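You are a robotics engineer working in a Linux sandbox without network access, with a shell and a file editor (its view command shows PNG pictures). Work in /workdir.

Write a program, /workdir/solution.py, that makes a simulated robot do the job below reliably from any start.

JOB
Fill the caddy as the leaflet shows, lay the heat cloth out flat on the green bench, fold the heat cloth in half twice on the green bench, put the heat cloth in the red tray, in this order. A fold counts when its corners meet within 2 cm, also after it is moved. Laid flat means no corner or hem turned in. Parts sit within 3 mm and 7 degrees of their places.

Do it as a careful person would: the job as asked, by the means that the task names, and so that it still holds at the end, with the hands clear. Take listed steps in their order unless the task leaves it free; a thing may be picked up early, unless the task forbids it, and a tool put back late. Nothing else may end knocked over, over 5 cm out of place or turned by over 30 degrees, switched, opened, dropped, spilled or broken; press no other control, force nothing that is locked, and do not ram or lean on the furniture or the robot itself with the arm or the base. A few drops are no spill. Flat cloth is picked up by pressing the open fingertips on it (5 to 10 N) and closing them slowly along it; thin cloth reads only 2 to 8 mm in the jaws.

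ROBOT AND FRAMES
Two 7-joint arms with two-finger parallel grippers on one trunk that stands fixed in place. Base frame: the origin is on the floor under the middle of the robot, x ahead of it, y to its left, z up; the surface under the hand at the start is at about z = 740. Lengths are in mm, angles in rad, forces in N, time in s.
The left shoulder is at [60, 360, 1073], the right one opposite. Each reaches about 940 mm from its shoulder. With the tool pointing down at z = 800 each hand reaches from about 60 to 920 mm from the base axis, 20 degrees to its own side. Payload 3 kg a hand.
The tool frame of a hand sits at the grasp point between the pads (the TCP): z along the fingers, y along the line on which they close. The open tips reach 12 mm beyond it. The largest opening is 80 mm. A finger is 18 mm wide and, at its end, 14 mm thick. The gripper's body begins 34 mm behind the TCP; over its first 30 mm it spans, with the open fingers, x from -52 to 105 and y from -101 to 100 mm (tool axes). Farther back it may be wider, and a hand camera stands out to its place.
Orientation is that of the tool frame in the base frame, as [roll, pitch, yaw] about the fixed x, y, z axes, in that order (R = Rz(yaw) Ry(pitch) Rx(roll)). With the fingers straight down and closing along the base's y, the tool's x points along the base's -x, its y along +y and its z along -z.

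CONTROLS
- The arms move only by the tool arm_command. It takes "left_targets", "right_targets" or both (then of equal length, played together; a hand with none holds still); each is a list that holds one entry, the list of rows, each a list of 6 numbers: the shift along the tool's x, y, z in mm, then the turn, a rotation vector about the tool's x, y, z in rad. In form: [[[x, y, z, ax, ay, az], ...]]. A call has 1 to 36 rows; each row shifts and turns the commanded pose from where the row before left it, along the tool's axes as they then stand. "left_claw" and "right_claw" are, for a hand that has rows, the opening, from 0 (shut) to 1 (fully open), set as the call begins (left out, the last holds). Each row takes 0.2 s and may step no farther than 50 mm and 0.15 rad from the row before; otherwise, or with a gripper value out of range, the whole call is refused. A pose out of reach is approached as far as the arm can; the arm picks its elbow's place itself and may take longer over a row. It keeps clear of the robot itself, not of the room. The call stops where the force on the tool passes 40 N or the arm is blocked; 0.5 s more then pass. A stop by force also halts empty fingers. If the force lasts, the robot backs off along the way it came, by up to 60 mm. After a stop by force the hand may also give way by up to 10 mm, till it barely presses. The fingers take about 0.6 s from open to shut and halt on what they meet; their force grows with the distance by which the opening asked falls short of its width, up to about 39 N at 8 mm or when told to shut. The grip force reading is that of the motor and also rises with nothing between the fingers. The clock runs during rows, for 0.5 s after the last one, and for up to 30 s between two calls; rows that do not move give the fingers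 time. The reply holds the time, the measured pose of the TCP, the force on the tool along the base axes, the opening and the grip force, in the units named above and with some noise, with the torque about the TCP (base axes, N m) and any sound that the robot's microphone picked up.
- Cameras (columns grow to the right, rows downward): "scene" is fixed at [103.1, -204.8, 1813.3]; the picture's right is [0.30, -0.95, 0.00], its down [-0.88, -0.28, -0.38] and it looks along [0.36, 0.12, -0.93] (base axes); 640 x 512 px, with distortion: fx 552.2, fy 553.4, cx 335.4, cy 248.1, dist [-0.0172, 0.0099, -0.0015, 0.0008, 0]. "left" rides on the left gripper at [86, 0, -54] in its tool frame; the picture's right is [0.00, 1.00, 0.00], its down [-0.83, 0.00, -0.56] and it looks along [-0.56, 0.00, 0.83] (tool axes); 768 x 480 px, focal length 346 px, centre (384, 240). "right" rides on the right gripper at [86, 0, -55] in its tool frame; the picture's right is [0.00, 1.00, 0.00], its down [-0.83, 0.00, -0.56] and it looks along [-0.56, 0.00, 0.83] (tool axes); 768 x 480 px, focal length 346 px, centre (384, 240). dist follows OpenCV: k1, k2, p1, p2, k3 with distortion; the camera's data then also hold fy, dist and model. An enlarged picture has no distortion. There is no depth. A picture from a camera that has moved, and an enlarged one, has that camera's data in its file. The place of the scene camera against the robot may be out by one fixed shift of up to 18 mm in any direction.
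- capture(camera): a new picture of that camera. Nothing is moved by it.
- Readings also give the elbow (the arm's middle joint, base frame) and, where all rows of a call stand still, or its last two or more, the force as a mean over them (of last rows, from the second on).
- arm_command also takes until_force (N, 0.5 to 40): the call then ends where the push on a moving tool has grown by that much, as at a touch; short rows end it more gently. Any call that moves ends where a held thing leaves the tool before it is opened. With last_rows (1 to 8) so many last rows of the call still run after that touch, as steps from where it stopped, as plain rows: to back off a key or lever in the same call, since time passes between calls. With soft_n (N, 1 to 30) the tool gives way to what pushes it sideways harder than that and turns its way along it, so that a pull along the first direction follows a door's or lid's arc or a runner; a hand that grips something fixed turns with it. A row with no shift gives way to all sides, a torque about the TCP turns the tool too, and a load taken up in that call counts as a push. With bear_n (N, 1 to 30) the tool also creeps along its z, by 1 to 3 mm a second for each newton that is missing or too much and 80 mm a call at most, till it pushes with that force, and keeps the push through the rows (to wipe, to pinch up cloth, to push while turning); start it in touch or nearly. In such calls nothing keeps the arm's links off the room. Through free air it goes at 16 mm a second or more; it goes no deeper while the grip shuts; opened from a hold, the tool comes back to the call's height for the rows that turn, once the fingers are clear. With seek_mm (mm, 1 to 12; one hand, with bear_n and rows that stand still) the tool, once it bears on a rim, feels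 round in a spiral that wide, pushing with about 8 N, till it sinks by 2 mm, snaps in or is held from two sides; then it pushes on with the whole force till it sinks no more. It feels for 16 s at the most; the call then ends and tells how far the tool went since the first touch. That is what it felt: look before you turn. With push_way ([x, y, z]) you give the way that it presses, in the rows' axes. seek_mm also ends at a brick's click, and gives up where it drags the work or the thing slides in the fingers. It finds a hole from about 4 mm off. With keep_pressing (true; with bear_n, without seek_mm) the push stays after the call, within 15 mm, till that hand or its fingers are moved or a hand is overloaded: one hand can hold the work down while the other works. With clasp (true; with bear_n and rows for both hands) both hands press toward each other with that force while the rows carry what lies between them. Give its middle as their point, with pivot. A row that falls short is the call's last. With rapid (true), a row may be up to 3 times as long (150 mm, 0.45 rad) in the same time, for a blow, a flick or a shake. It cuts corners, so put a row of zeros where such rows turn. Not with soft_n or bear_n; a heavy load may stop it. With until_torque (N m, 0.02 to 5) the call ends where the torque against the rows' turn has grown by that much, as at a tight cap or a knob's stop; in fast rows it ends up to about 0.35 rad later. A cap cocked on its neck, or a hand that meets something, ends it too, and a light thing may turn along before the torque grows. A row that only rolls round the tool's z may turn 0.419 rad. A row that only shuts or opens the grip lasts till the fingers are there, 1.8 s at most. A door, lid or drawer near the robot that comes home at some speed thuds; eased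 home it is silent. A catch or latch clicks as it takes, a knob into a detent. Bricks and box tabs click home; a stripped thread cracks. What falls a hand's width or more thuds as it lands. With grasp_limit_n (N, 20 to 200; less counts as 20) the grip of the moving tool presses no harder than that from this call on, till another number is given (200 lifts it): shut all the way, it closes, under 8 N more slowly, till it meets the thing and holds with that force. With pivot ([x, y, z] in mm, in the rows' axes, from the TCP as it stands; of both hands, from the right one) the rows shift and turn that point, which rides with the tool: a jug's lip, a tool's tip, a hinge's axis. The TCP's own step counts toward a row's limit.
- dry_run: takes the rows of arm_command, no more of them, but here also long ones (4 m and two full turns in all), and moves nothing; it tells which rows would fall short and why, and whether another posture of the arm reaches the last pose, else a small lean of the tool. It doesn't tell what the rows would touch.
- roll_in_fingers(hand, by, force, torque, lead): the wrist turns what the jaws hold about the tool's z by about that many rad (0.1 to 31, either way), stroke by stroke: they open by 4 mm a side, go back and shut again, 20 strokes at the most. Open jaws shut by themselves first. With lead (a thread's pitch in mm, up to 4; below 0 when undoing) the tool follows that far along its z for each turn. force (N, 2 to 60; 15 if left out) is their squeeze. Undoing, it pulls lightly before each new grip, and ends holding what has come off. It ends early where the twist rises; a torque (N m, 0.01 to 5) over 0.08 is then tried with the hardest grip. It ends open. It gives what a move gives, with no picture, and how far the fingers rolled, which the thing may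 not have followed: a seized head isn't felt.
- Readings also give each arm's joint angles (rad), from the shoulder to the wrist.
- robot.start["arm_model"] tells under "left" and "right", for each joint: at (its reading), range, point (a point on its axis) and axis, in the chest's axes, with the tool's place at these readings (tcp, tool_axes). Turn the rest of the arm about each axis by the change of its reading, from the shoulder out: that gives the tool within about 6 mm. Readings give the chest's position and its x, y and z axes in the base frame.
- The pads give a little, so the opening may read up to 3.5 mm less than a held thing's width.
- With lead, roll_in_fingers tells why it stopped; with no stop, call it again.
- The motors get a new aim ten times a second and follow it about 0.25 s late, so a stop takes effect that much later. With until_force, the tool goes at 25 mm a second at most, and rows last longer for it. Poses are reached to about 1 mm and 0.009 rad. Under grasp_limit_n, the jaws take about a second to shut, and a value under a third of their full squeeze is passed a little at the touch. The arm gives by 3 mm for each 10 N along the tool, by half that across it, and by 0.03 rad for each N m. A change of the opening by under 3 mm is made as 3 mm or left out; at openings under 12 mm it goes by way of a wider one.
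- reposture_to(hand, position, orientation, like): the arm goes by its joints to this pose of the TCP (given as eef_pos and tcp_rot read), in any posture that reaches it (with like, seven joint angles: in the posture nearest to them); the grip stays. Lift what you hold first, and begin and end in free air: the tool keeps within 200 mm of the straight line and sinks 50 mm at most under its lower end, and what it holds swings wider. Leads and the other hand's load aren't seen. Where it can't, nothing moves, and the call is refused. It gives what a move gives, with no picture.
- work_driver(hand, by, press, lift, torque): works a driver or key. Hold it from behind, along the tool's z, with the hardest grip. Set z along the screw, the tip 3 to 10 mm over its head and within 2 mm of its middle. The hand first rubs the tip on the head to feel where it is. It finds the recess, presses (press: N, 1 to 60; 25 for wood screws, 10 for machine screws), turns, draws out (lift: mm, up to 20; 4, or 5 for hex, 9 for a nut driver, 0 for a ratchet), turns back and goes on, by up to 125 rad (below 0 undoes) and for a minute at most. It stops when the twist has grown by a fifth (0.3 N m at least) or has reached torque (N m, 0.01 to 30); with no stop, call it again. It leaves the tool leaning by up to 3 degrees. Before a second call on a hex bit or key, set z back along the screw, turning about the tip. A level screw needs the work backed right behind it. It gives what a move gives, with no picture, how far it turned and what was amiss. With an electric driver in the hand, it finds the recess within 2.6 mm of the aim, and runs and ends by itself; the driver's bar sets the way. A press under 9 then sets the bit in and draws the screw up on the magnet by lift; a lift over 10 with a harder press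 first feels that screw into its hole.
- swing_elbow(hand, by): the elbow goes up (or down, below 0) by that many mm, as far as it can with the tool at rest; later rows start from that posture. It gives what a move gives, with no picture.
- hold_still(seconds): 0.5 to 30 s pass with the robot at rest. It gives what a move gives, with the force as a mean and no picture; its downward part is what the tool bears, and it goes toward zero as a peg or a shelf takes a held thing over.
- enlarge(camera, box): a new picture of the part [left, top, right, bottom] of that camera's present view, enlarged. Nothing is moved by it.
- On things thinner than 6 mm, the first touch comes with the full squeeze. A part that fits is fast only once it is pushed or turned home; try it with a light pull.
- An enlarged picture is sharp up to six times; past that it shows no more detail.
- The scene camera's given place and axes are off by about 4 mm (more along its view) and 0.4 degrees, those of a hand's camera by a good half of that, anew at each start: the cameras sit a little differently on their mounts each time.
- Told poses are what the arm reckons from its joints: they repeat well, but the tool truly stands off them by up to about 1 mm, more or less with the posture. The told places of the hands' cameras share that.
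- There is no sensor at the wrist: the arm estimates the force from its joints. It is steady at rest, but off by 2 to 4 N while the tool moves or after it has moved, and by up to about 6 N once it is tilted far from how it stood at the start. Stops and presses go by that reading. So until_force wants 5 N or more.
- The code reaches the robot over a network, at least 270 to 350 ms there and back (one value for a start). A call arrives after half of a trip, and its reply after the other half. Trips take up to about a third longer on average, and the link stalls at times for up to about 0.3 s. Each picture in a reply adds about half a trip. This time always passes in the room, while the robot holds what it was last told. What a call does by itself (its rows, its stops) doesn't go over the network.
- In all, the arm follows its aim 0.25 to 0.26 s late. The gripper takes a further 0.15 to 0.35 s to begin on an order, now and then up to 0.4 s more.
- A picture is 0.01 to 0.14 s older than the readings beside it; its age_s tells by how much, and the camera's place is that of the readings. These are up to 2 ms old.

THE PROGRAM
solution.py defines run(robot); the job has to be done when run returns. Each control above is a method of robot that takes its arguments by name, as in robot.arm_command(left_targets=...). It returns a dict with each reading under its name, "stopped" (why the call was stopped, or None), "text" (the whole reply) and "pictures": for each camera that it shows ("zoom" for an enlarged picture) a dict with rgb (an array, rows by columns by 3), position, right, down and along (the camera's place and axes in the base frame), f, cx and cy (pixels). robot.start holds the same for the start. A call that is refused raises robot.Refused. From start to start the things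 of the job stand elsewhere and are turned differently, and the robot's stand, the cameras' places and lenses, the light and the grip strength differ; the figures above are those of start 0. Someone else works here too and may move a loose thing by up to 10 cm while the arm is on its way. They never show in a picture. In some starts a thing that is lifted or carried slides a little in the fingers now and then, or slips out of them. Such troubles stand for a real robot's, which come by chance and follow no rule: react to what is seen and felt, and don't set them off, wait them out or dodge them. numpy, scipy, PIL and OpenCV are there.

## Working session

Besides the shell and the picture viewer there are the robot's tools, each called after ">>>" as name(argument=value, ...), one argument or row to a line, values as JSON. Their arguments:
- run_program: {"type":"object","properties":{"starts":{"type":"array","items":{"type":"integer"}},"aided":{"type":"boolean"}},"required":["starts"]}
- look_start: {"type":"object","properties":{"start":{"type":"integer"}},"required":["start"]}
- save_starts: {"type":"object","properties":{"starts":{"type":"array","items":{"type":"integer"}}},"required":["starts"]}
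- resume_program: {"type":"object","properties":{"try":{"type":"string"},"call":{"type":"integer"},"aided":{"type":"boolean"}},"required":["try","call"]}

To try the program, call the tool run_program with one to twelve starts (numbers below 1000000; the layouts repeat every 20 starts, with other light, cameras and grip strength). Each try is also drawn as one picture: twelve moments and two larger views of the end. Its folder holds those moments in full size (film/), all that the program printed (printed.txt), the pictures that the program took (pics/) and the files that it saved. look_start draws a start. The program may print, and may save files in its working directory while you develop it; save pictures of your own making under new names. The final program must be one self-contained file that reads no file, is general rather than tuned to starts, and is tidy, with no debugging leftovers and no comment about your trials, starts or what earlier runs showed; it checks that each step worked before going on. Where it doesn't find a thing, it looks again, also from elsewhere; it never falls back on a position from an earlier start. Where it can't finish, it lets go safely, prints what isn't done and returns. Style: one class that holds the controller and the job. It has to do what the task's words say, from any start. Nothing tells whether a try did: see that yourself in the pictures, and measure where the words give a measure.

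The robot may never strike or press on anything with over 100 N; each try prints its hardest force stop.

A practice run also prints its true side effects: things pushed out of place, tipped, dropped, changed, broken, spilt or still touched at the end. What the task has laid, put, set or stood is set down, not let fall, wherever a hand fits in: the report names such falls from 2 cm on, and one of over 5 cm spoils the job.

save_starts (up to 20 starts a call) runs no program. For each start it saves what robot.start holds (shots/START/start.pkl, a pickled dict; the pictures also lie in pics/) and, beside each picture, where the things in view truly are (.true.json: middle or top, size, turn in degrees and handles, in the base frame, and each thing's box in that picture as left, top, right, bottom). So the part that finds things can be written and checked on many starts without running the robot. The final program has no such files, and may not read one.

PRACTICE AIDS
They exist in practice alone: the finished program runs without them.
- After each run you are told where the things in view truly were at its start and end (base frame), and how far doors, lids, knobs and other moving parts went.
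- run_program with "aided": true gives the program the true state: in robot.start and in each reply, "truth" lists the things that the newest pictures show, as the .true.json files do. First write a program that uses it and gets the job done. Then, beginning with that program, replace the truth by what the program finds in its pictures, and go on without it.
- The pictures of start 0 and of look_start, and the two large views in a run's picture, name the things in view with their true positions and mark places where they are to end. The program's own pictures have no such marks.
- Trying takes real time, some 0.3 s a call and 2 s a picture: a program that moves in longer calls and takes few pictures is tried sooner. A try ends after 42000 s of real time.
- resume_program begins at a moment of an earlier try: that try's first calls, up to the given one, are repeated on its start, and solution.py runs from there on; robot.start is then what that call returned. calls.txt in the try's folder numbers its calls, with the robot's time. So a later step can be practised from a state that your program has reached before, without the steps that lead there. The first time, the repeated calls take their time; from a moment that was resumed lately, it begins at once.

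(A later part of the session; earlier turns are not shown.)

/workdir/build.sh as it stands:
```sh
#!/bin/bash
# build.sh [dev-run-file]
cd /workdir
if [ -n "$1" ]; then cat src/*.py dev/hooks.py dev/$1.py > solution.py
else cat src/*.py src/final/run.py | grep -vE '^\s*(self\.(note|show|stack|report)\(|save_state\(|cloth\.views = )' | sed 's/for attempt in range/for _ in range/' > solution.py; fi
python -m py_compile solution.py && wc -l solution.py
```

```bash
cd /workdir && cat src/40_control.py src/30_cloth_vision.py
```

```text
class Unfinished(Exception):
    """A step of the job could not be done."""


class Job:
    """The controller of both arms, and the job that it does with them."""

    def __init__(self, robot):
        self.robot = robot
        self.readings = robot.hold_still(seconds=0.5)
        self.cameras = {hand: self.camera_on(hand) for hand in SHOULDERS}
        self.parking = {'left': tool_pose((400, 330), 1080, -40), 'right': tool_pose((400, -350), 1080, 20)}
        self.bench = self.leaflet = self.tray = self.tray_home = self.caddy = self.covered = self.square = None
        self.held = None   # the part that was last taken
        self.loose = []    # parts that stand on the bench
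        self.seated = []   # parts that stand in the caddy
        self.failures = []  # poses of parts, and of the tool, at which a part could not be taken
        self.avoided = []  # places at which a pinch caught no cloth, or did no good
        self.released = []  # places at which the cloth was last let go

    # ------------------------------------------------------------ moving

    def pose(self, hand):
        """The tool's pose, with its yaw counted on through the turns that the wrist has made."""
        turn = Rotation.from_euler('xyz', self.readings[hand + '_tcp_rot']) * DOWN.inv()
        pose = np.r_[self.readings[hand + '_eef_pos'], turn.as_euler('ZYX', degrees=True)]
        twist = np.degrees(self.readings[hand + '_joint angles'][6]) * (1 if hand == 'left' else -1)
        rough = bearing(wrist_offset(hand, pose)) + twist
        pose[3] = rough + wrap(pose[3] - rough)
        return pose

    def poses(self):
        return {hand: self.pose(hand) for hand in SHOULDERS}

    def width(self, hand):
        return self.readings[hand + '_gripper_width']

    def force(self, hand):
        return np.array(self.readings[hand + '_wrist_force'])

    def steps(self, paths, step):
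        """The hands' common way through their paths, as poses by row and hand. All end together."""
        ways = [np.vstack([self.pose(hand), path]) for hand, path in paths.items()]
        corners = np.stack([np.pad(way, ((max(map(len, ways)) - len(way), 0), (0, 0)), 'edge') for way in ways], 1)
        poses = [corners[0]]
        for start, end in zip(corners, corners[1:]):
            turn = (orientation(start).inv() * orientation(start + (end - start) / 100)).magnitude() * 100
            count = max(norm(end[:, :3] - start[:, :3]).max() / step, turn.max() / 0.14, 0.5)
            poses.extend(np.linspace(start, end, int(np.ceil(count)) + 1)[1:])
        return np.array(poses)

    def move(self, paths, step=48.0, opening=None, rest=0, **options):
        """Lead each hand through its pose or list of poses. False if stopped or left short."""
        poses = self.steps(paths, step)
        poses = np.concatenate([poses] + [poses[-1:]] * rest)
        for first in range(0, len(poses) - 1, 36):
            command = dict(options)
            for index, hand in enumerate(paths):
                command[hand + '_targets'] = [rows_between(poses[first:first + 37, index])]
                if opening is not None:
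                    command[hand + '_claw'] = (opening[hand] if isinstance(opening, dict) else opening) / 80
            self.readings = self.robot.arm_command(**command)
            goals = poses[first:first + 37][-1]
            missed = max(norm(self.pose(hand)[:3] - goal[:3]) for hand, goal in zip(paths, goals))
            if self.readings['stopped'] or missed > 12:
                return False
        return True

    def grip(self, hands, opening, rows=1, **options):
        """Set the opening of hands that stand still, or with None keep it."""
        for hand in hands:
            options[hand + '_targets'] = [[[0.0] * 6] * rows]
            if opening is not None:
                options[hand + '_claw'] = opening / 80
        self.readings = self.robot.arm_command(**options)

    def can_follow(self, paths):
        """Whether the arms can go along these paths from where they are."""
        poses = self.steps(paths, 48.0)
        poses = poses[np.unique(np.linspace(0, len(poses) - 1, 37).astype(int))]
        rows = {hand + '_targets': [rows_between(poses[:, index])] for index, hand in enumerate(paths)}
        try:
            return 'every row is in reach' in self.robot.dry_run(**rows)['text']
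        except self.robot.Refused:
            return False

    def way(self, hand, start, goal, height):
        """Poses that lead up to a height at least, across within reach, and down to a goal."""
        def slow_climb(pose, top):  # among the things on the bench the rows are short
            return [raised(pose, level) for level in np.arange(pose[2] + 22, min(top - 10, 930), 22)]

        ends = raised([start, goal], 0)
        ends[:, 2] = np.maximum([start[2], goal[2]], height)
        count = 2 + int(max(norm(ends[1, :3] - ends[0, :3]) / 44, np.abs(ends[1, 3:] - ends[0, 3:]).sum() / 7.8))
        level = within_reach(hand, np.linspace(*ends, count))
        if self.leaflet is not None and height < LEAFLET_TOP + 40:
            if clearance(level, 60, leaflet_points(self.leaflet)).min() < 15:
                return self.way(hand, start, goal, height + 30)
        return np.vstack(slow_climb(start, ends[0, 2]) + [level] + slow_climb(goal, ends[1, 2])[::-1] + [goal])

    def travel(self, hand, goal, height, opening=None):
        """Go to a pose over the top of things, and come to rest there."""
        return self.move({hand: self.way(hand, self.pose(hand), goal, height)}, opening=opening, rest=1)

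    def reach(self, hand, goal, height, opening=None):
        """Travel with an empty hand. Where the arm jams, give it its usual posture, then the other arm too."""
        for jammed in ([], [hand], [OTHER[hand], hand]):
            for arm in jammed:
                self.reset_posture(arm)
            if self.travel(hand, goal, height, opening):
                return
        raise Unfinished(f'the {hand} hand cannot get to {np.round(goal[:3])}')

    def reset_posture(self, hand):
        self.move({hand: within_reach(hand, raised([self.pose(hand)], max(self.pose(hand)[2], 1090)))})
        home = tool_pose(SHOULDERS[hand] + (400, 0, 0), 1120)
        with suppress(self.robot.Refused):
            self.readings = self.robot.reposture_to(
                hand=hand, position=home[:3].tolist(), orientation=orientation(home).as_euler('xyz').tolist(),
                like=[0.1, 0.0, 0.1, 2.2, 0.0, 1.0, 0.2])

    # ------------------------------------------------------------ looking

    def tool(self, hand):
        return self.pose(hand)[:3], orientation(self.pose(hand))

    def camera_on(self, hand):
        """How a hand's camera sits on its tool."""
        view = make_view(self.robot.capture(camera=hand)['pictures'][hand], self.tool(hand), self.width(hand))
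        tcp, turn = self.tool(hand)
        return Record(offset=turn.inv().apply(view.position - tcp), axes=turn.inv().as_matrix() @ view.axes,
                      focal=view.focal, centre=view.centre, size=np.array(view.rgb.shape[1::-1]),
                      error=np.zeros(6), cast=None)

    def look(self, hand, target=None, half=0.0):
        """A view of a hand's camera: all of it, or enlarged to a half width around a target."""
        camera, (tcp, turn) = self.cameras[hand], self.tool(hand)
        if target is None:
            picture = self.robot.capture(camera=hand)['pictures'][hand]
        else:
            local = (turn.inv().apply(target - tcp) - camera.offset) @ camera.axes
            size = np.minimum(camera.size * half * camera.focal / local[2] / camera.size[1], camera.size / 2)
            middle = np.clip(camera.centre + camera.focal * local[:2] / local[2], size, camera.size - size)
            frame = np.r_[middle - size, middle + size].round().astype(int).tolist()
            picture = self.robot.enlarge(camera=hand, box=frame)['pictures']['zoom']
        view = make_view(picture, (tcp, turn), self.width(hand))
        view.cast = camera.cast
        mount(view, camera.error)
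        return view

    def look_from(self, place, height, pitch=34.0, yaw=0.0, target=None, half=0.0, hand='left'):
        """A view with a hand's camera at a place; a pitch of 34 makes it look straight down."""
        if not self.has_cloth(OTHER[hand]):
            self.park(OTHER[hand])
        pose = pose_with(self.cameras[hand].offset, at(place, height), tool_pose(place, 0, yaw, pitch))
        self.reach(hand, within_reach(hand, pose[None])[0], min(pose[2], 1060), opening=80)
        return self.look(hand, target, half)

    def park(self, hand):
        """Take a hand out of the way; first straight away from the other one, if that is near."""
        pose, away = self.pose(hand), self.pose(hand)[:3] - self.pose(OTHER[hand])[:3]
        if norm(pose[:3] - self.parking[hand][:3]) > 20:
            if norm(away) < 230:
                aside = pose + np.r_[unit(away[:2]) * 100, 0, 0.4 * (OUTWARD[hand] - pose[3]), 0, 0]
                self.travel(hand, raised(aside, max(pose[2], 930)), 930)
            self.reach(hand, self.parking[hand], 1000, opening=80)
            if self.readings[hand + '_elbow'][2] < 1320:
                self.note('swing', hand, self.readings[hand + '_elbow'])
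                with suppress(self.robot.Refused):
                    self.readings = self.robot.swing_elbow(hand=hand, by=1400 - self.readings[hand + '_elbow'][2])
                self.note('swung', self.readings[hand + '_elbow'])

    def things(self, but=None):
        """Points on each thing that rises high above the bench."""
        return ([caddy_points(self.caddy), leaflet_points(self.leaflet)]
                + [part_points(part.name, part.pose) for part in self.loose if part is not but]
                + [part_points(part.name, self.hole_pose(part.hole), HOLE_FLOOR) for part in self.seated])

    def obstacles(self, but=None):
        return np.vstack(self.things(but) + [tray_points(self.tray)])


# ---------------------------------------------------------------- seeing the cloth

CLOTH = 330.0
CLOTH_TOP = BENCH + 1.5


def height_map(views, cells):
    """The height of the surface over each cell, from where the grain of the views agrees best."""
    def smooth(image, width):
        return cv2.GaussianBlur(image, (0, 0), width)

    grains = []
    for view in views:
        grey = np.log(view.rgb.mean(-1) + 10)
        grain = smooth(grey, 0.8) - smooth(grey, 3.0)
        grains.append(np.dstack([grain / np.sqrt(smooth(grain ** 2, 3.0) + 1e-5), view.free]))
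    levels = np.r_[np.arange(-3, 15, 1.0), np.arange(15, 70, 2.0)]
    agreement = []
    for level in levels:
        seen = [sample(view, grain, at(cells, BENCH + level)) for view, grain in zip(views, grains)]
        pairs = [(one[..., 1] * other[..., 1], one[..., 0] * other[..., 0]) for one, other in combinations(seen, 2)]
        agreement.append(smooth(sum(free * match for free, match in pairs), 3.0)
                         / np.maximum(smooth(sum(free for free, _ in pairs), 3.0), 0.5))
    return np.float32(levels[np.argmax(agreement, 0)]), np.max(agreement, 0)


def mounting_shift(views, cells):
    """How far a camera is out sideways, from two views that it took at one place, half a turn apart."""
    points, step = at(cells, CLOTH_TOP), cells[1, 0, 0] - cells[0, 0, 0]
    first, second = (cv2.GaussianBlur(blend([view], 'bench', points)[0], (0, 0), 2) for view in views)
    free = grown(blend(views, 'bench', points)[1] > 1.99, -12)
    with suppress(cv2.error):
        warp = cv2.findTransformECC(first, second, np.eye(2, 3, dtype=np.float32), cv2.MOTION_TRANSLATION,
                                    (3, 50, 1e-5), np.uint8(free), 5)[1]
        return np.clip(warp[::-1, 2] * step @ views[0].axes[:2, :2] / 2, -9, 9)
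    return np.zeros(2)


def outline_of(mask, cells, spacing=2.0):
    """The border of a mask as evenly spaced points, counterclockwise."""
    border = max(cv2.findContours(np.uint8(mask), cv2.RETR_EXTERNAL, cv2.CHAIN_APPROX_NONE)[0], key=len)[:, 0]
    points = cells[border[:, 1], border[:, 0]]
    points = sum(np.roll(points, shift, 0) * weight for shift, weight in ((-1, 0.25), (0, 0.5), (1, 0.25)))
    if cv2.contourArea(np.float32(points), oriented=True) < 0:
        points = points[::-1]
    lengths = np.r_[0, np.cumsum(norm(np.diff(points, axis=0)))]
    return np.column_stack([np.interp(np.arange(0, lengths[-1], spacing), lengths, axis) for axis in points.T])


def find_cloth(views, cells, allowed):
    """The cloth as the views show it: its mask, heights, outline and share of its full area. Or None."""
    step = cells[1, 0, 0] - cells[0, 0, 0]
    colour, _ = blend(views, 'cloth', at(cells, CLOTH_TOP))
    mask = largest(opened(binary_fill_holes((colour > 0.6) & allowed), 2 / step))
    if mask.sum() * step ** 2 < 0.05 * CLOTH ** 2:
        return None
    heights = cv2.medianBlur(height_map(views, cells)[0], 5)
    return Record(cells=cells, mask=mask, heights=heights, outline=outline_of(mask, cells),
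                  centre=cells[mask].mean(0), share=mask.sum() * step ** 2 / CLOTH ** 2)


def value_at(cloth, values, points):
    """The values of a map of the cloth's cells at points."""
    indices = (points - cloth.cells[0, 0]) / (cloth.cells[1, 0, 0] - cloth.cells[0, 0, 0])
    return map_coordinates(np.float32(values), np.moveaxis(indices, -1, 0), order=1)


def height_near(cloth, place, radius, percentile=70):
    near = cloth.mask & (norm(cloth.cells - place) < radius)
    return float(np.percentile(cloth.heights[near], percentile)) if near.any() else 0.0


def meeting(first, second):
    """Where two lines meet, each given by a point and a direction."""
    normal = across(second[1])
    slope = first[1] @ normal
    return first[0] + first[1] * ((second[0] - first[0]) @ normal) / (slope if abs(slope) > 1e-6 else 1e-6)


def find_holds(cloth, deep=False):
    """The places of the outline at which the cloth may be taken: its tips, and where it runs straight.

    Each has the directions of its hems, ahead and back, and a worth that is highest for a true corner.
    A deep hold has both fingers on the cloth, and so takes only the top layer.
    """
    outline = cloth.outline
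    back, ahead = (np.roll(outline, shift, 0) - outline for shift in (11, -11))
    angles = (bearing(back.T) - bearing(ahead.T)) % 360
    tips = (angles == minimum_filter1d(angles, 21, mode='wrap')) & (angles < 125)
    straight = (np.abs(angles - 180) < 25) & (np.arange(len(outline)) % 7 == 0)
    holds = []
    for index in np.flatnonzero(tips | straight):
        place = outline[index]
        if tips[index]:
            arms = [outline[(index + way * np.arange(4, 17)) % len(outline)] for way in (1, -1)]
            lines = [(arm.mean(0), unit(arm[-5:].mean(0) - arm[:5].mean(0))) for arm in arms]
            hems, blunt = [way for _, way in lines], norm(meeting(*lines) - place)
            bend = max(np.ptp((arm - point) @ across(way)) for arm, (point, way) in zip(arms, lines))
            worth = (np.interp(angles[index], (45, 75, 103, 125), (0.4, 1, 1, 0.4))
                     * np.interp(bend, (2, 8), (1, 0.6)) * np.interp(blunt, (3, 9), (1, 0.6)))
            place = meeting(*lines) if blunt < 4 else place
        else:
            hems = unit(ahead[index] - back[index]) * [[1], [-1]]
            worth = np.interp(abs(angles[index] - 180), (8, 25), (0.6, 0.45))
        holds.append(Record(place=place, hems=hems, worth=worth, angle=angles[index], along=2.0 * index, deep=deep))
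    return holds


def fit_quadrangle(outline):
    """The corners, counterclockwise, of the four-sided shape that an outline follows."""
    corners = cv2.boxPoints(cv2.minAreaRect(np.float32(outline))).astype(float)
    if cv2.contourArea(np.float32(corners), oriented=True) < 0:
        corners = corners[::-1]
    for reach in (25, 8, 4):
        lines = []
        for start, end in zip(corners, np.roll(corners, -1, 0)):
            way, length = unit(end - start), norm(end - start)
            along, inside = (outline - start) @ way, (outline - start) @ across(way)
            near = (along > 20) & (along < length - 20) & (np.abs(inside) < reach)
            slope, offset = np.polyfit(along[near], inside[near], 1) if near.sum() > 20 else (0, 0)
            lines.append((start + across(way) * offset, unit(way + across(way) * slope)))
        corners = np.array([meeting(lines[index - 1], lines[index]) for index in range(4)])
    return corners


def find_corners(cloth):
    """The corners of a cloth that lies four-sided: where each should be, its true tip, and the way out."""
    corners = fit_quadrangle(cloth.outline)
    sides = unit(np.roll(corners, -1, 0) - corners)
    ways = unit(np.roll(sides, 1, 0) - sides)
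    return corners, cloth.outline[(cloth.outline @ ways.T).argmax(0)], ways


def find_middles(cloth):
    """The middle of each side of a cloth that lies four-sided, halfway between its tips, and the ways in."""
    tips = find_corners(cloth)[1]
    ways = unit(np.roll(tips, -1, 0) - tips)
    middles = (np.roll(tips, -1, 0) + tips) / 2
    for middle, way in zip(middles, ways):
        along, inside = (cloth.outline - middle) @ way, (cloth.outline - middle) @ across(way)
        middle += across(way) * np.median(inside[np.argsort(np.abs(along) + np.abs(inside) / 4)[:9]])
    return middles, across(ways)


def side_toward(cloth, direction):
    """The middle of the side of the cloth that faces a direction, and the way in from there."""
    middles, ways = find_middles(cloth)
    index = (ways @ heading(direction)).argmin()
    return middles[index], ways[index]


def flaw_at(cloth, place, way, lack):
    """What is amiss at a place on the outline: how much cloth is lacking there, and how far it stands up.

    It is a tent if it also stands up well inside the hem's proper line, and a curl otherwise.
    """
    edge, behind = (height_near(cloth, place - way * depth, 6, 50) for depth in (6, max(25 - lack, 10)))
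    thickness = height_near(cloth, place - way * 8, 20)
    height, tent = min(max(edge, behind), 2 * thickness + 3), behind > 8 and thickness > 6.5
    high = cloth.mask & (norm(cloth.cells - place) < 36) & (cloth.heights > 0.75 * height)
    if tent and high.any():
        place = place + across(way) * ((cloth.cells[high].mean(0) - place) @ across(way))
    return Record(place=place, way=way, lack=lack, height=height, tent=tent, thickness=thickness)


def find_flaws(cloth):
    """Where the cloth falls short of a full square or stands up, worst first.

    Of two opposite hems that may be the cause of a lack, the one that is turned in is the thicker.
    """
    tree, (corners, tips, ways) = KDTree(cloth.outline), find_corners(cloth)
    ends = np.where(norm(tips - corners)[:, None] > 9, corners, tips)
    sides = np.roll(ends, -1, 0) - ends
    lacks = np.maximum(CLOTH - 2 - norm(sides), 0)
    shares = np.linspace(0.1, 0.9, 17)[:, None]
    flaws = []
    for index, (corner, end, side) in enumerate(zip(corners, ends, sides)):
        outward = -across(unit(side))
        hem = end + side * shares + outward * np.interp(shares, (0, 1), lacks[[index - 1, index - 3]])
        for points, way, (most, highest) in ((corner[None], ways[index], (9, 8.5)), (hem, outward, (10, 14))):
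            depths, nearest = tree.query(points)
            depths *= value_at(cloth, cloth.mask, points) < 0.5
            found = [flaw_at(cloth, place, unit(point - place + 10 * way) if depth else way, depth)
                     for point, place, depth in zip(points, cloth.outline[nearest], depths)]
            sizes = np.array([max(flaw.lack / most, flaw.height / highest) for flaw in found])
            weights = np.cumsum(sizes ** 3 * (sizes > 1))
            if weights[-1]:
                flaws.append(found[np.searchsorted(weights, weights[-1] / 2)])
    flaws = [flaw for flaw in flaws if flaw.thickness > 4.5 or not any(
        flaw.way @ other.way < -0.95 and other.thickness >= flaw.thickness + 2 for other in flaws)]
    return sorted(flaws, key=lambda flaw: -max(flaw.lack, flaw.height) * min(flaw.thickness + 1, 8))


def side_lengths(corners):
    return norm(np.roll(corners, -1, 0) - corners)


def is_flat(cloth):
    """Whether the cloth is a full square, with straight hems and sharp corners."""
    corners, tips, _ = find_corners(cloth)
    hems = np.linspace(corners, np.roll(corners, -1, 0), 40)
    return (side_lengths(corners).min() > CLOTH - 9 and side_lengths(tips).min() > CLOTH - 13
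            and KDTree(cloth.outline).query(hems)[0].max() < 8)


def is_oblong(cloth, length):
    """Whether the cloth is a rectangle of half its width and a length."""
    corners, tips, _ = find_corners(cloth)
    excess = np.sort(side_lengths(corners)) - np.repeat((CLOTH / 2, length), 2)
    return -8 < excess.min() and excess.max() < 16 and norm(tips - corners).max() < 40


def loose_corners(cloth, crease):
    """The tip and the way out of each corner of a folded cloth that lies opposite the direction of the crease."""
    return [(tip, way) for _, tip, way in zip(*find_corners(cloth)) if way @ heading(crease) < -0.4]


def raggedness(view, place, way):
    """How blunt and how notched a loose corner is, which lies near a place and points along a way.

    It is about as much as the layers are shifted on each other.
    """
    cells = grid(place - 100, place + 100, 0.5)
    mask = largest(opened(blend([view], 'cloth', at(cells, BENCH + 4))[0] > 0.5, 2))
    if mask.mean() < 0.02:
        return np.inf
    outline = outline_of(mask, cells, 1.0)
    outline = outline - outline[(outline @ way).argmax()]
    near = np.float32(outline[norm(outline) < 55])
    notch = -gap(cv2.convexHull(near)[:, 0], near).min()
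    frames = (turned(near, turn - bearing(way)) for turn in range(20, 71))
    return min(points.max(0).sum() - points.sum(1).max() for points in frames) + 2 * notch
```

```bash
cd /workdir && cat dev/T2.py | head -40; python dev/T2.py 113 114 115 116 117 118 119 120 121 122 123 132 133 140 144 2>&1 | cut -c1-190 | head -70
```

```text
import sys,re,glob,pickle,numpy as np
from types import SimpleNamespace
rows=[]
for r in sys.argv[1:]:
  for d in sorted(glob.glob(f'/workdir/runs/{r}_start*')):
    try: st=pickle.load(open(d+'/state.pkl','rb'))
    except Exception: continue
    front=round(st['bench'][:,0].min()/10)*10
    cur=[];out=[]
    for l in open(d+'/log.txt'):
        m=re.match(r'\[(\d+)\] (\S+) ?(.*)',l)
        if not m: continue
        t,k,x=m.groups()
        if k=='ATTEMPT': out.append('|')
        if k=='FOLDED': out.append(('H' if x.startswith('330') else 'Q')+(re.findall(r'(\d+)\]\)$',x) or ['?'])[0])
        if k=='soft': out.append('s'+x.replace(' ','/'))
        if k=='stack': out.append('d'+x.split()[-3]+'w'+x.split()[-1])
        if k=='quartered': out.append('q'+(re.findall(r'(\d+)\]\)$',x) or ['?'])[0])
    rows.append((front,d.split('/')[-1].replace('_start',':'),' '.join(out)))
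for r in sorted(rows):
    if 'H' in r[2]: print(*r)
210 132:235 | H16 | H9 s[(5.1,/6.4)] d29.w14.] d4]w4.8 | H19 |
210 140:263 | H5 s5.3/5.0 d17w5.1 d17w4.8 d21w4.8 d27w4.6 d39w4.2 d42w4.2 d42w4.2 q41 Q41 |
210 144:240 | H12 s5.7/7.1 d43w4.2 d42w3.9 s4.9/7.8 d38w3.9 q38 Q38 |
220 113:187 | H20 d23.w-7.] d18]w3.5 d18]w3.5 d18]w3.5 q23 Q23 Q23
220 113:190 | H3 d8.w-2.] d4]w3.6 d5]w3.6 d5]w3.4 q36 Q36 |
220 113:200 | H27 d26.w-10.] d3]w3.2 d3]w3.2 d6]w3.2 q35 Q35 |
220 123:203 | H35 d-6.w-25.] d11]w3.4 d11]w3.4 d9]w3.4 q25 Q25 |
220 123:207 | H10 d6.w-8.] d6]w3.5 d5]w3.5 d7]w3.5 q31 Q31 |
220 123:213 | H17 d26.w-3.] d28]w3.6 d29]w3.6 d28]w3.6 q24 Q24 Q23 | H9 d-15.w-39.] d11]w3.3 d12]w3.3 d11]w3.3 q16 Q16 |
220 123:215 | H6 d-16.w-32.] d3]w3.4 d3]w3.1 d3]w3.1 q29 Q29 |
220 132:223 | H12 |
220 132:227 | H14 s[(4.5,/1.5)] s[(6.4,/5.8)] |
220 132:230 | H10 s[(5.8,/4.2)] d8.w1.] d9]w5.4 d8]w5.4 d9]w5.4 q24 Q24 |
220 132:233 | H7 s[(4.8,/0.1)] d324.w225.] d2]w4.6 d2]w4.6 d2]w4.6 q20 Q20 |
220 133:240 | H4 s6.0/4.6 d14.w3.] d4]w5.7 d4]w5.5 d4]w5.2 q15 Q15 | H6 s5.7/6.6 d-24.w-47.] d18]w4.9 d18]w5.2 d17]w5.2 q19 Q19 |
220 133:243 | H12 s5.8/6.3 d-27.w-40.] d15]w5.5 d14]w5.1 d14]w5.0 q45 Q45 |
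220 133:247 | H13 s5.2/2.2 d2.w-13.] d8]w5.2 d8]w5.2 d8]w4.8 q45 Q45 |
220 140:250 | H26 H26 s5.4/4.8 d22w4.2 d29w3.9 d30w3.9 d30w3.9 d30w3.9 d30w3.9 d29w3.9 q30 Q30 |
220 140:260 | H15 H14 s5.9/3.8 d14w4.8 d208w4.2 d208w4.2 d208w4.2 d208w4.2 d208w4.2 d208w4.2 q208
220 140:267 | H11 s5.9/6.9 d17w5.1 d20w4.7 d24w4.7 d25w4.3 d37w3.5 d124w3.5 d128w3.5 q15 Q15 |
220 140:273 | H10 s6.1/4.6 d25w5.7 d22w5.2 d249w4.4 d234w4.4 d232w4.4 d233w4.4 d231w4.4 q227 Q227 |
220 140:275 | | H13 H12 s5.5/6.5 d12w4.4 d13w4.2 d10w4.0 d18w4.0 d19w4.0 d24w3.7 d30w3.5 q29 Q29 |
220 140:283 | H5 s5.9/4.6 d130w5.0 d125w3.9 d127w3.9 d128w3.9 d128w3.9 d130w3.9 d132w3.9 q36 Q36 Q32 |
220 140:295 | H15 s5.5/6.9 d108w4.8 d108w4.8 d108w4.8 d108w4.8 d108w4.8 d108w4.8 d108w4.8 q108
220 144:243 | H11 s5.7/4.4 d30w3.4 d22w3.4 s3.4/23.7 d20w3.3 q18 Q18 Q16 Q17
220 144:247 | H15 s5.9/7.2 d33w4.4 d30w4.1 s5.5/4.0 d38w3.7 q39 Q39 |
220 144:250 | H5 s5.7/5.5 d10w3.0 d17w2.7 s4.8/0.8 d26w3.0 q26 Q26 |
220 144:253 | H6 s5.9/6.2 d12w5.5 d16w3.1 s4.7/9.2 d16w4.7 q17 Q17 Q16 Q26 |
220 144:255 | H18 s4.6/11.6 d27w3.4 d34w3.4 s4.8/2.3 d37w3.1 q39 Q39 |
220 144:260 | H15 |
220 144:263 | H31 |
220 144:270 | H5 d25w3.7 s5.4/3.3 d41w3.1 d46w3.1 q49 Q49 |
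220 144:273 | H9 d34w4.2 s5.5/3.7 d50w3.8 d45w3.6 q44 Q44 |
220 144:275 | H11 d27w3.7 s5.5/4.0 d22w3.5 d23w3.3 q25 Q25 |
230 113:195 | H8 d-8.w-35.] d14]w3.1 d14]w3.1 d14]w3.1 q27 Q27 |
260 133:252 | H22 s4.4/0.5 d370.w243.] d22]w4.2 d21]w4.2 d21]w4.2 q25 Q25 |
260 133:258 | H12 s5.0/5.9 d-23.w-42.] d11]w3.8 d11]w4.1 d11]w4.3 q15 Q15 Q14
270 113:191 | H8 d-17.w-31.] d8]w3.4 d8]w3.4 d8]w3.5 q11 Q11 Q7
270 113:192 | H4 d23.w7.] d5]w3.9 d5]w3.6 d5]w3.6 q10 Q10 |
270 132:231 | H11 s[(4.8,/2.5)] | H12 s[(5.9,/8.7)] |
280 132:226 | H11 s[(5.4,/6.1)] d-16.w-27.] d4]w4.6 | H8 s[(5.4,/3.3)] d19.w-10.] d7]w5.0 d7]w4.6 d7]w5.0 q10 Q10 | H15 s[(5.1,/5.1)] d-10.w-52.] |
320 113:185 | H329 |
320 113:188 | H12 |
320 113:194 | H7 d-18.w-38.] d11]w3.5 d11]w3.5 d12]w3.5 q11 Q11 Q12
320 123:201 | H9 d-10.w-22.] d0]w3.3 d0]w3.1 d0]w3.1 q37 Q37 | H9 |
320 123:204 | H12 d20.w-8.] d0]w3.4 d0]w3.2 d0]w3.2 q33 Q33 | H11 d3.w-42.] d3]w3.4 d3]w3.2 d3]w3.2 q28 Q28 |
320 123:205 | H11 d32.w4.] | H6 | H17 d-8.w-33.] d8]w3.5 d8]w3.5 d10]w3.1 q11 Q11 Q11
320 123:208 | H14 d-21.w-36.] d3]w4.0 d3]w4.0 d3]w3.6 q7 Q7 Q11
320 132:221 | H8 s[(4.4,/27.9)] s[(6.5,/7.3)] d12.w-17.] d4]w5.7 d4]w5.4 d4]w5.3 q8 Q8 | H7 s[(5.3,/7.3)] d26.w-5.] |
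320 132:224 | H21 s[(3.6,/42.6)] |
320 133:244 | H43 s4.6/12.2 d-2.w-48.] d28]w4.6 d28]w4.8 d28]w4.8 q38 Q38 |
320 133:257 | H5 s5.4/5.1 d18.w3.] d5]w4.6 d5]w4.6 d5]w4.9 q6 Q6 Q5
320 140:256 | H7 H7 s5.5/4.9 d14w4.4 d10w4.4 d84w3.9 d147w3.9 d166w3.9 d167w3.9 d168w3.9 q37 Q37 |
370 123:209 | H9 d-19.w-39.] d7]w3.8 d7]w3.6 d5]w3.4 q8 Q8 Q8
370 133:242 | H3 s5.3/7.2 d-20.w-42.] d9]w4.7 d9]w4.7 d9]w4.7 q10 Q10 Q9
380 113:189 | H8 d-12.w-33.] d4]w3.7 d4]w3.7 d4]w3.7 q5 Q5 Q7
380 132:222 | H9 s[(3.6,/30.8)] d23.w-4.] |
380 133:259 | H16 s3.9/30.3 d-23.w-42.] d19]w4.7 d19]w4.5 d19]w4.9 q28 Q28 Q22
```

```bash
cd /workdir && nproc && free -g && df -h . | tail -1 && cat dev/lab_q.py && cat dev/mq.sh && tail -40 solution.py
```

```text
2
               total        used        free      shared  buff/cache   available
Mem:               3           0           3           0           0           3
Swap:              0           0           0
/dev/vda        252G   15G   67G  19% /
import glob
SRC = os.environ.get('SRC', '144')
def setup(job):
    n = os.getcwd().split('start')[-1]; d = f'/workdir/runs/{SRC}_start{n}'; L = open(d + '/log.txt').read()
    job.inner = eval(re.search(r'halve to.*({.*})', L)[1]); job.lower = eval(re.search(r'quarter to.*({.*})', L)[1])
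    for f in sorted(glob.glob(d + '/steps/*.pkl')):
        s = pickle.load(open(f, 'rb'))
        if hasattr(s['plan'], 'relift'): break
    vars(job).update(s['known']); job.qplan = s['plan']; job.front = job.bench[:, 0].min(); job.lane = s['plan'].lay[0][1]; job.snaps = 0
    return s['plan']
def st(job, x, y, rise, turn=0, pitch=0, roll=0):
    return pose_with(FINGERTIP, np.array([x, y, BENCH + rise]), job.qplan.lay[0] + (0, 0, 0, turn, pitch, roll))
def watch(job, eye, target):
    d = np.subtract(target, eye); yaw = bearing(d); yaw -= 360 * (yaw > 60)
    job.reach('left', within_reach('left', pose_with(job.cameras['left'].offset, np.array(eye, float), tool_pose(eye, 0, yaw, 34 - np.degrees(np.arctan2(norm(d[:2]), -d[2]))))[None])[0], 1000, 80)
def snap(job, tag, cams=('left', 'right')):
    X = _c4(job); I, B, A = job.inner, job.lower, {0, 1, 2, 3}; order = [list(s)[0] for s in ((A - I) & B, I & B, I - B, A - I - B)]
    p = job.pose('right')[:3]
    if X is not None: job.note(tag, p.round().astype(int), job.width('right'), (X[order] - p).round().astype(int).tolist(), round(max(norm(a - b) for a, b in combinations(X, 2))))
    job.snaps += 1
    for c in cams:
        v = job.look(c) if c == 'right' else job.look(c, np.r_[p[:2], max(p[2] - 110, 740)], 150)
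        cv2.imwrite(f'snap{job.snaps:02d}{c[0]}.png', v.rgb[..., ::-1].astype(np.uint8))
def run(robot): guarded(restore(robot, SRC), body)
#!/bin/bash
cd /workdir; cat dev/lab_q.py - > dev/run_lab2.py; cp dev/run_lab2.py /tmp/lab_$(ls runs | tail -1).py; ./build.sh run_lab2
def _report(self, cloth, length, crease):
    corners, tips, _ = find_corners(cloth); sides = np.sort(side_lengths(corners))
    self.note('FOLDED', length, is_oblong(cloth, length), sides.round(), [height_near(cloth, t - w * 14, 14, 85) for t, w in loose_corners(cloth, crease)], self.truth()); self.show(cloth, None, f'{sides.round()}')
Job.report = _report
import glob
SRC = os.environ.get('SRC', '144')
def setup(job):
    n = os.getcwd().split('start')[-1]; d = f'/workdir/runs/{SRC}_start{n}'; L = open(d + '/log.txt').read()
    job.inner = eval(re.search(r'halve to.*({.*})', L)[1]); job.lower = eval(re.search(r'quarter to.*({.*})', L)[1])
    for f in sorted(glob.glob(d + '/steps/*.pkl')):
        s = pickle.load(open(f, 'rb'))
        if hasattr(s['plan'], 'relift'): break
    vars(job).update(s['known']); job.qplan = s['plan']; job.front = job.bench[:, 0].min(); job.lane = s['plan'].lay[0][1]; job.snaps = 0
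    return s['plan']
def st(job, x, y, rise, turn=0, pitch=0, roll=0):
    return pose_with(FINGERTIP, np.array([x, y, BENCH + rise]), job.qplan.lay[0] + (0, 0, 0, turn, pitch, roll))
def watch(job, eye, target):
    d = np.subtract(target, eye); yaw = bearing(d); yaw -= 360 * (yaw > 60)
    job.reach('left', within_reach('left', pose_with(job.cameras['left'].offset, np.array(eye, float), tool_pose(eye, 0, yaw, 34 - np.degrees(np.arctan2(norm(d[:2]), -d[2]))))[None])[0], 1000, 80)
def snap(job, tag, cams=('left', 'right')):
    X = _c4(job); I, B, A = job.inner, job.lower, {0, 1, 2, 3}; order = [list(s)[0] for s in ((A - I) & B, I & B, I - B, A - I - B)]
    p = job.pose('right')[:3]
    if X is not None: job.note(tag, p.round().astype(int), job.width('right'), (X[order] - p).round().astype(int).tolist(), round(max(norm(a - b) for a, b in combinations(X, 2))))
    job.snaps += 1
    for c in cams:
        v = job.look(c) if c == 'right' else job.look(c, np.r_[p[:2], max(p[2] - 110, 740)], 150)
        cv2.imwrite(f'snap{job.snaps:02d}{c[0]}.png', v.rgb[..., ::-1].astype(np.uint8))
def run(robot): guarded(restore(robot, SRC), body)
def body(job):
    plan = setup(job); f, y = job.front, job.lane; s = (f + STAND) / 2; R = ('right',)
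    for opening, rows in ((12, 2), (None, 4), (4.4, 4), (None, 5)): job.grip(['right'], opening, rows=rows)
    job.move({'right': plan.lift}, step=16, rest=5); snap(job, 'lifted', R)
    job.move({'right': st(job, s - 12, -200, 265, -40)}, step=25, rest=6); snap(job, 'hang', R)
    job.grip(['right'], 1.0, rows=3); job.note(job.width('right'), job.readings['right_finger_force']); snap(job, 'fast', R)
    for x, yy, rise, turn in ((-12, -195, 160, -40), (-5, -150, 125, -35), (0, -105, 100, -15), (5, -60, 65, 0), (5, -60, 31, 0)):
        job.move({'right': st(job, s + x, yy, rise, turn)}, step=14, rest=1); snap(job, 'down', R)
    for x, rise in ((f, 16), (f + 50, 16), (f + 90, 16), (f + 130, 16), (f + 170, 16), (f + 260, 16)):
        job.move({'right': st(job, x, -60, rise)}, step=14, rest=1); snap(job, 'draw', ())
    job.qplan.place[2] = 0; job.stack(0)
    job.see_corner(np.array([f + 110, -60]), np.array([-1., 0]), 'left'); cv2.imwrite('snap20r.png', job.look('left', np.array([f + 150, -60, 740]), 150).rgb[..., ::-1].astype(np.uint8))
```

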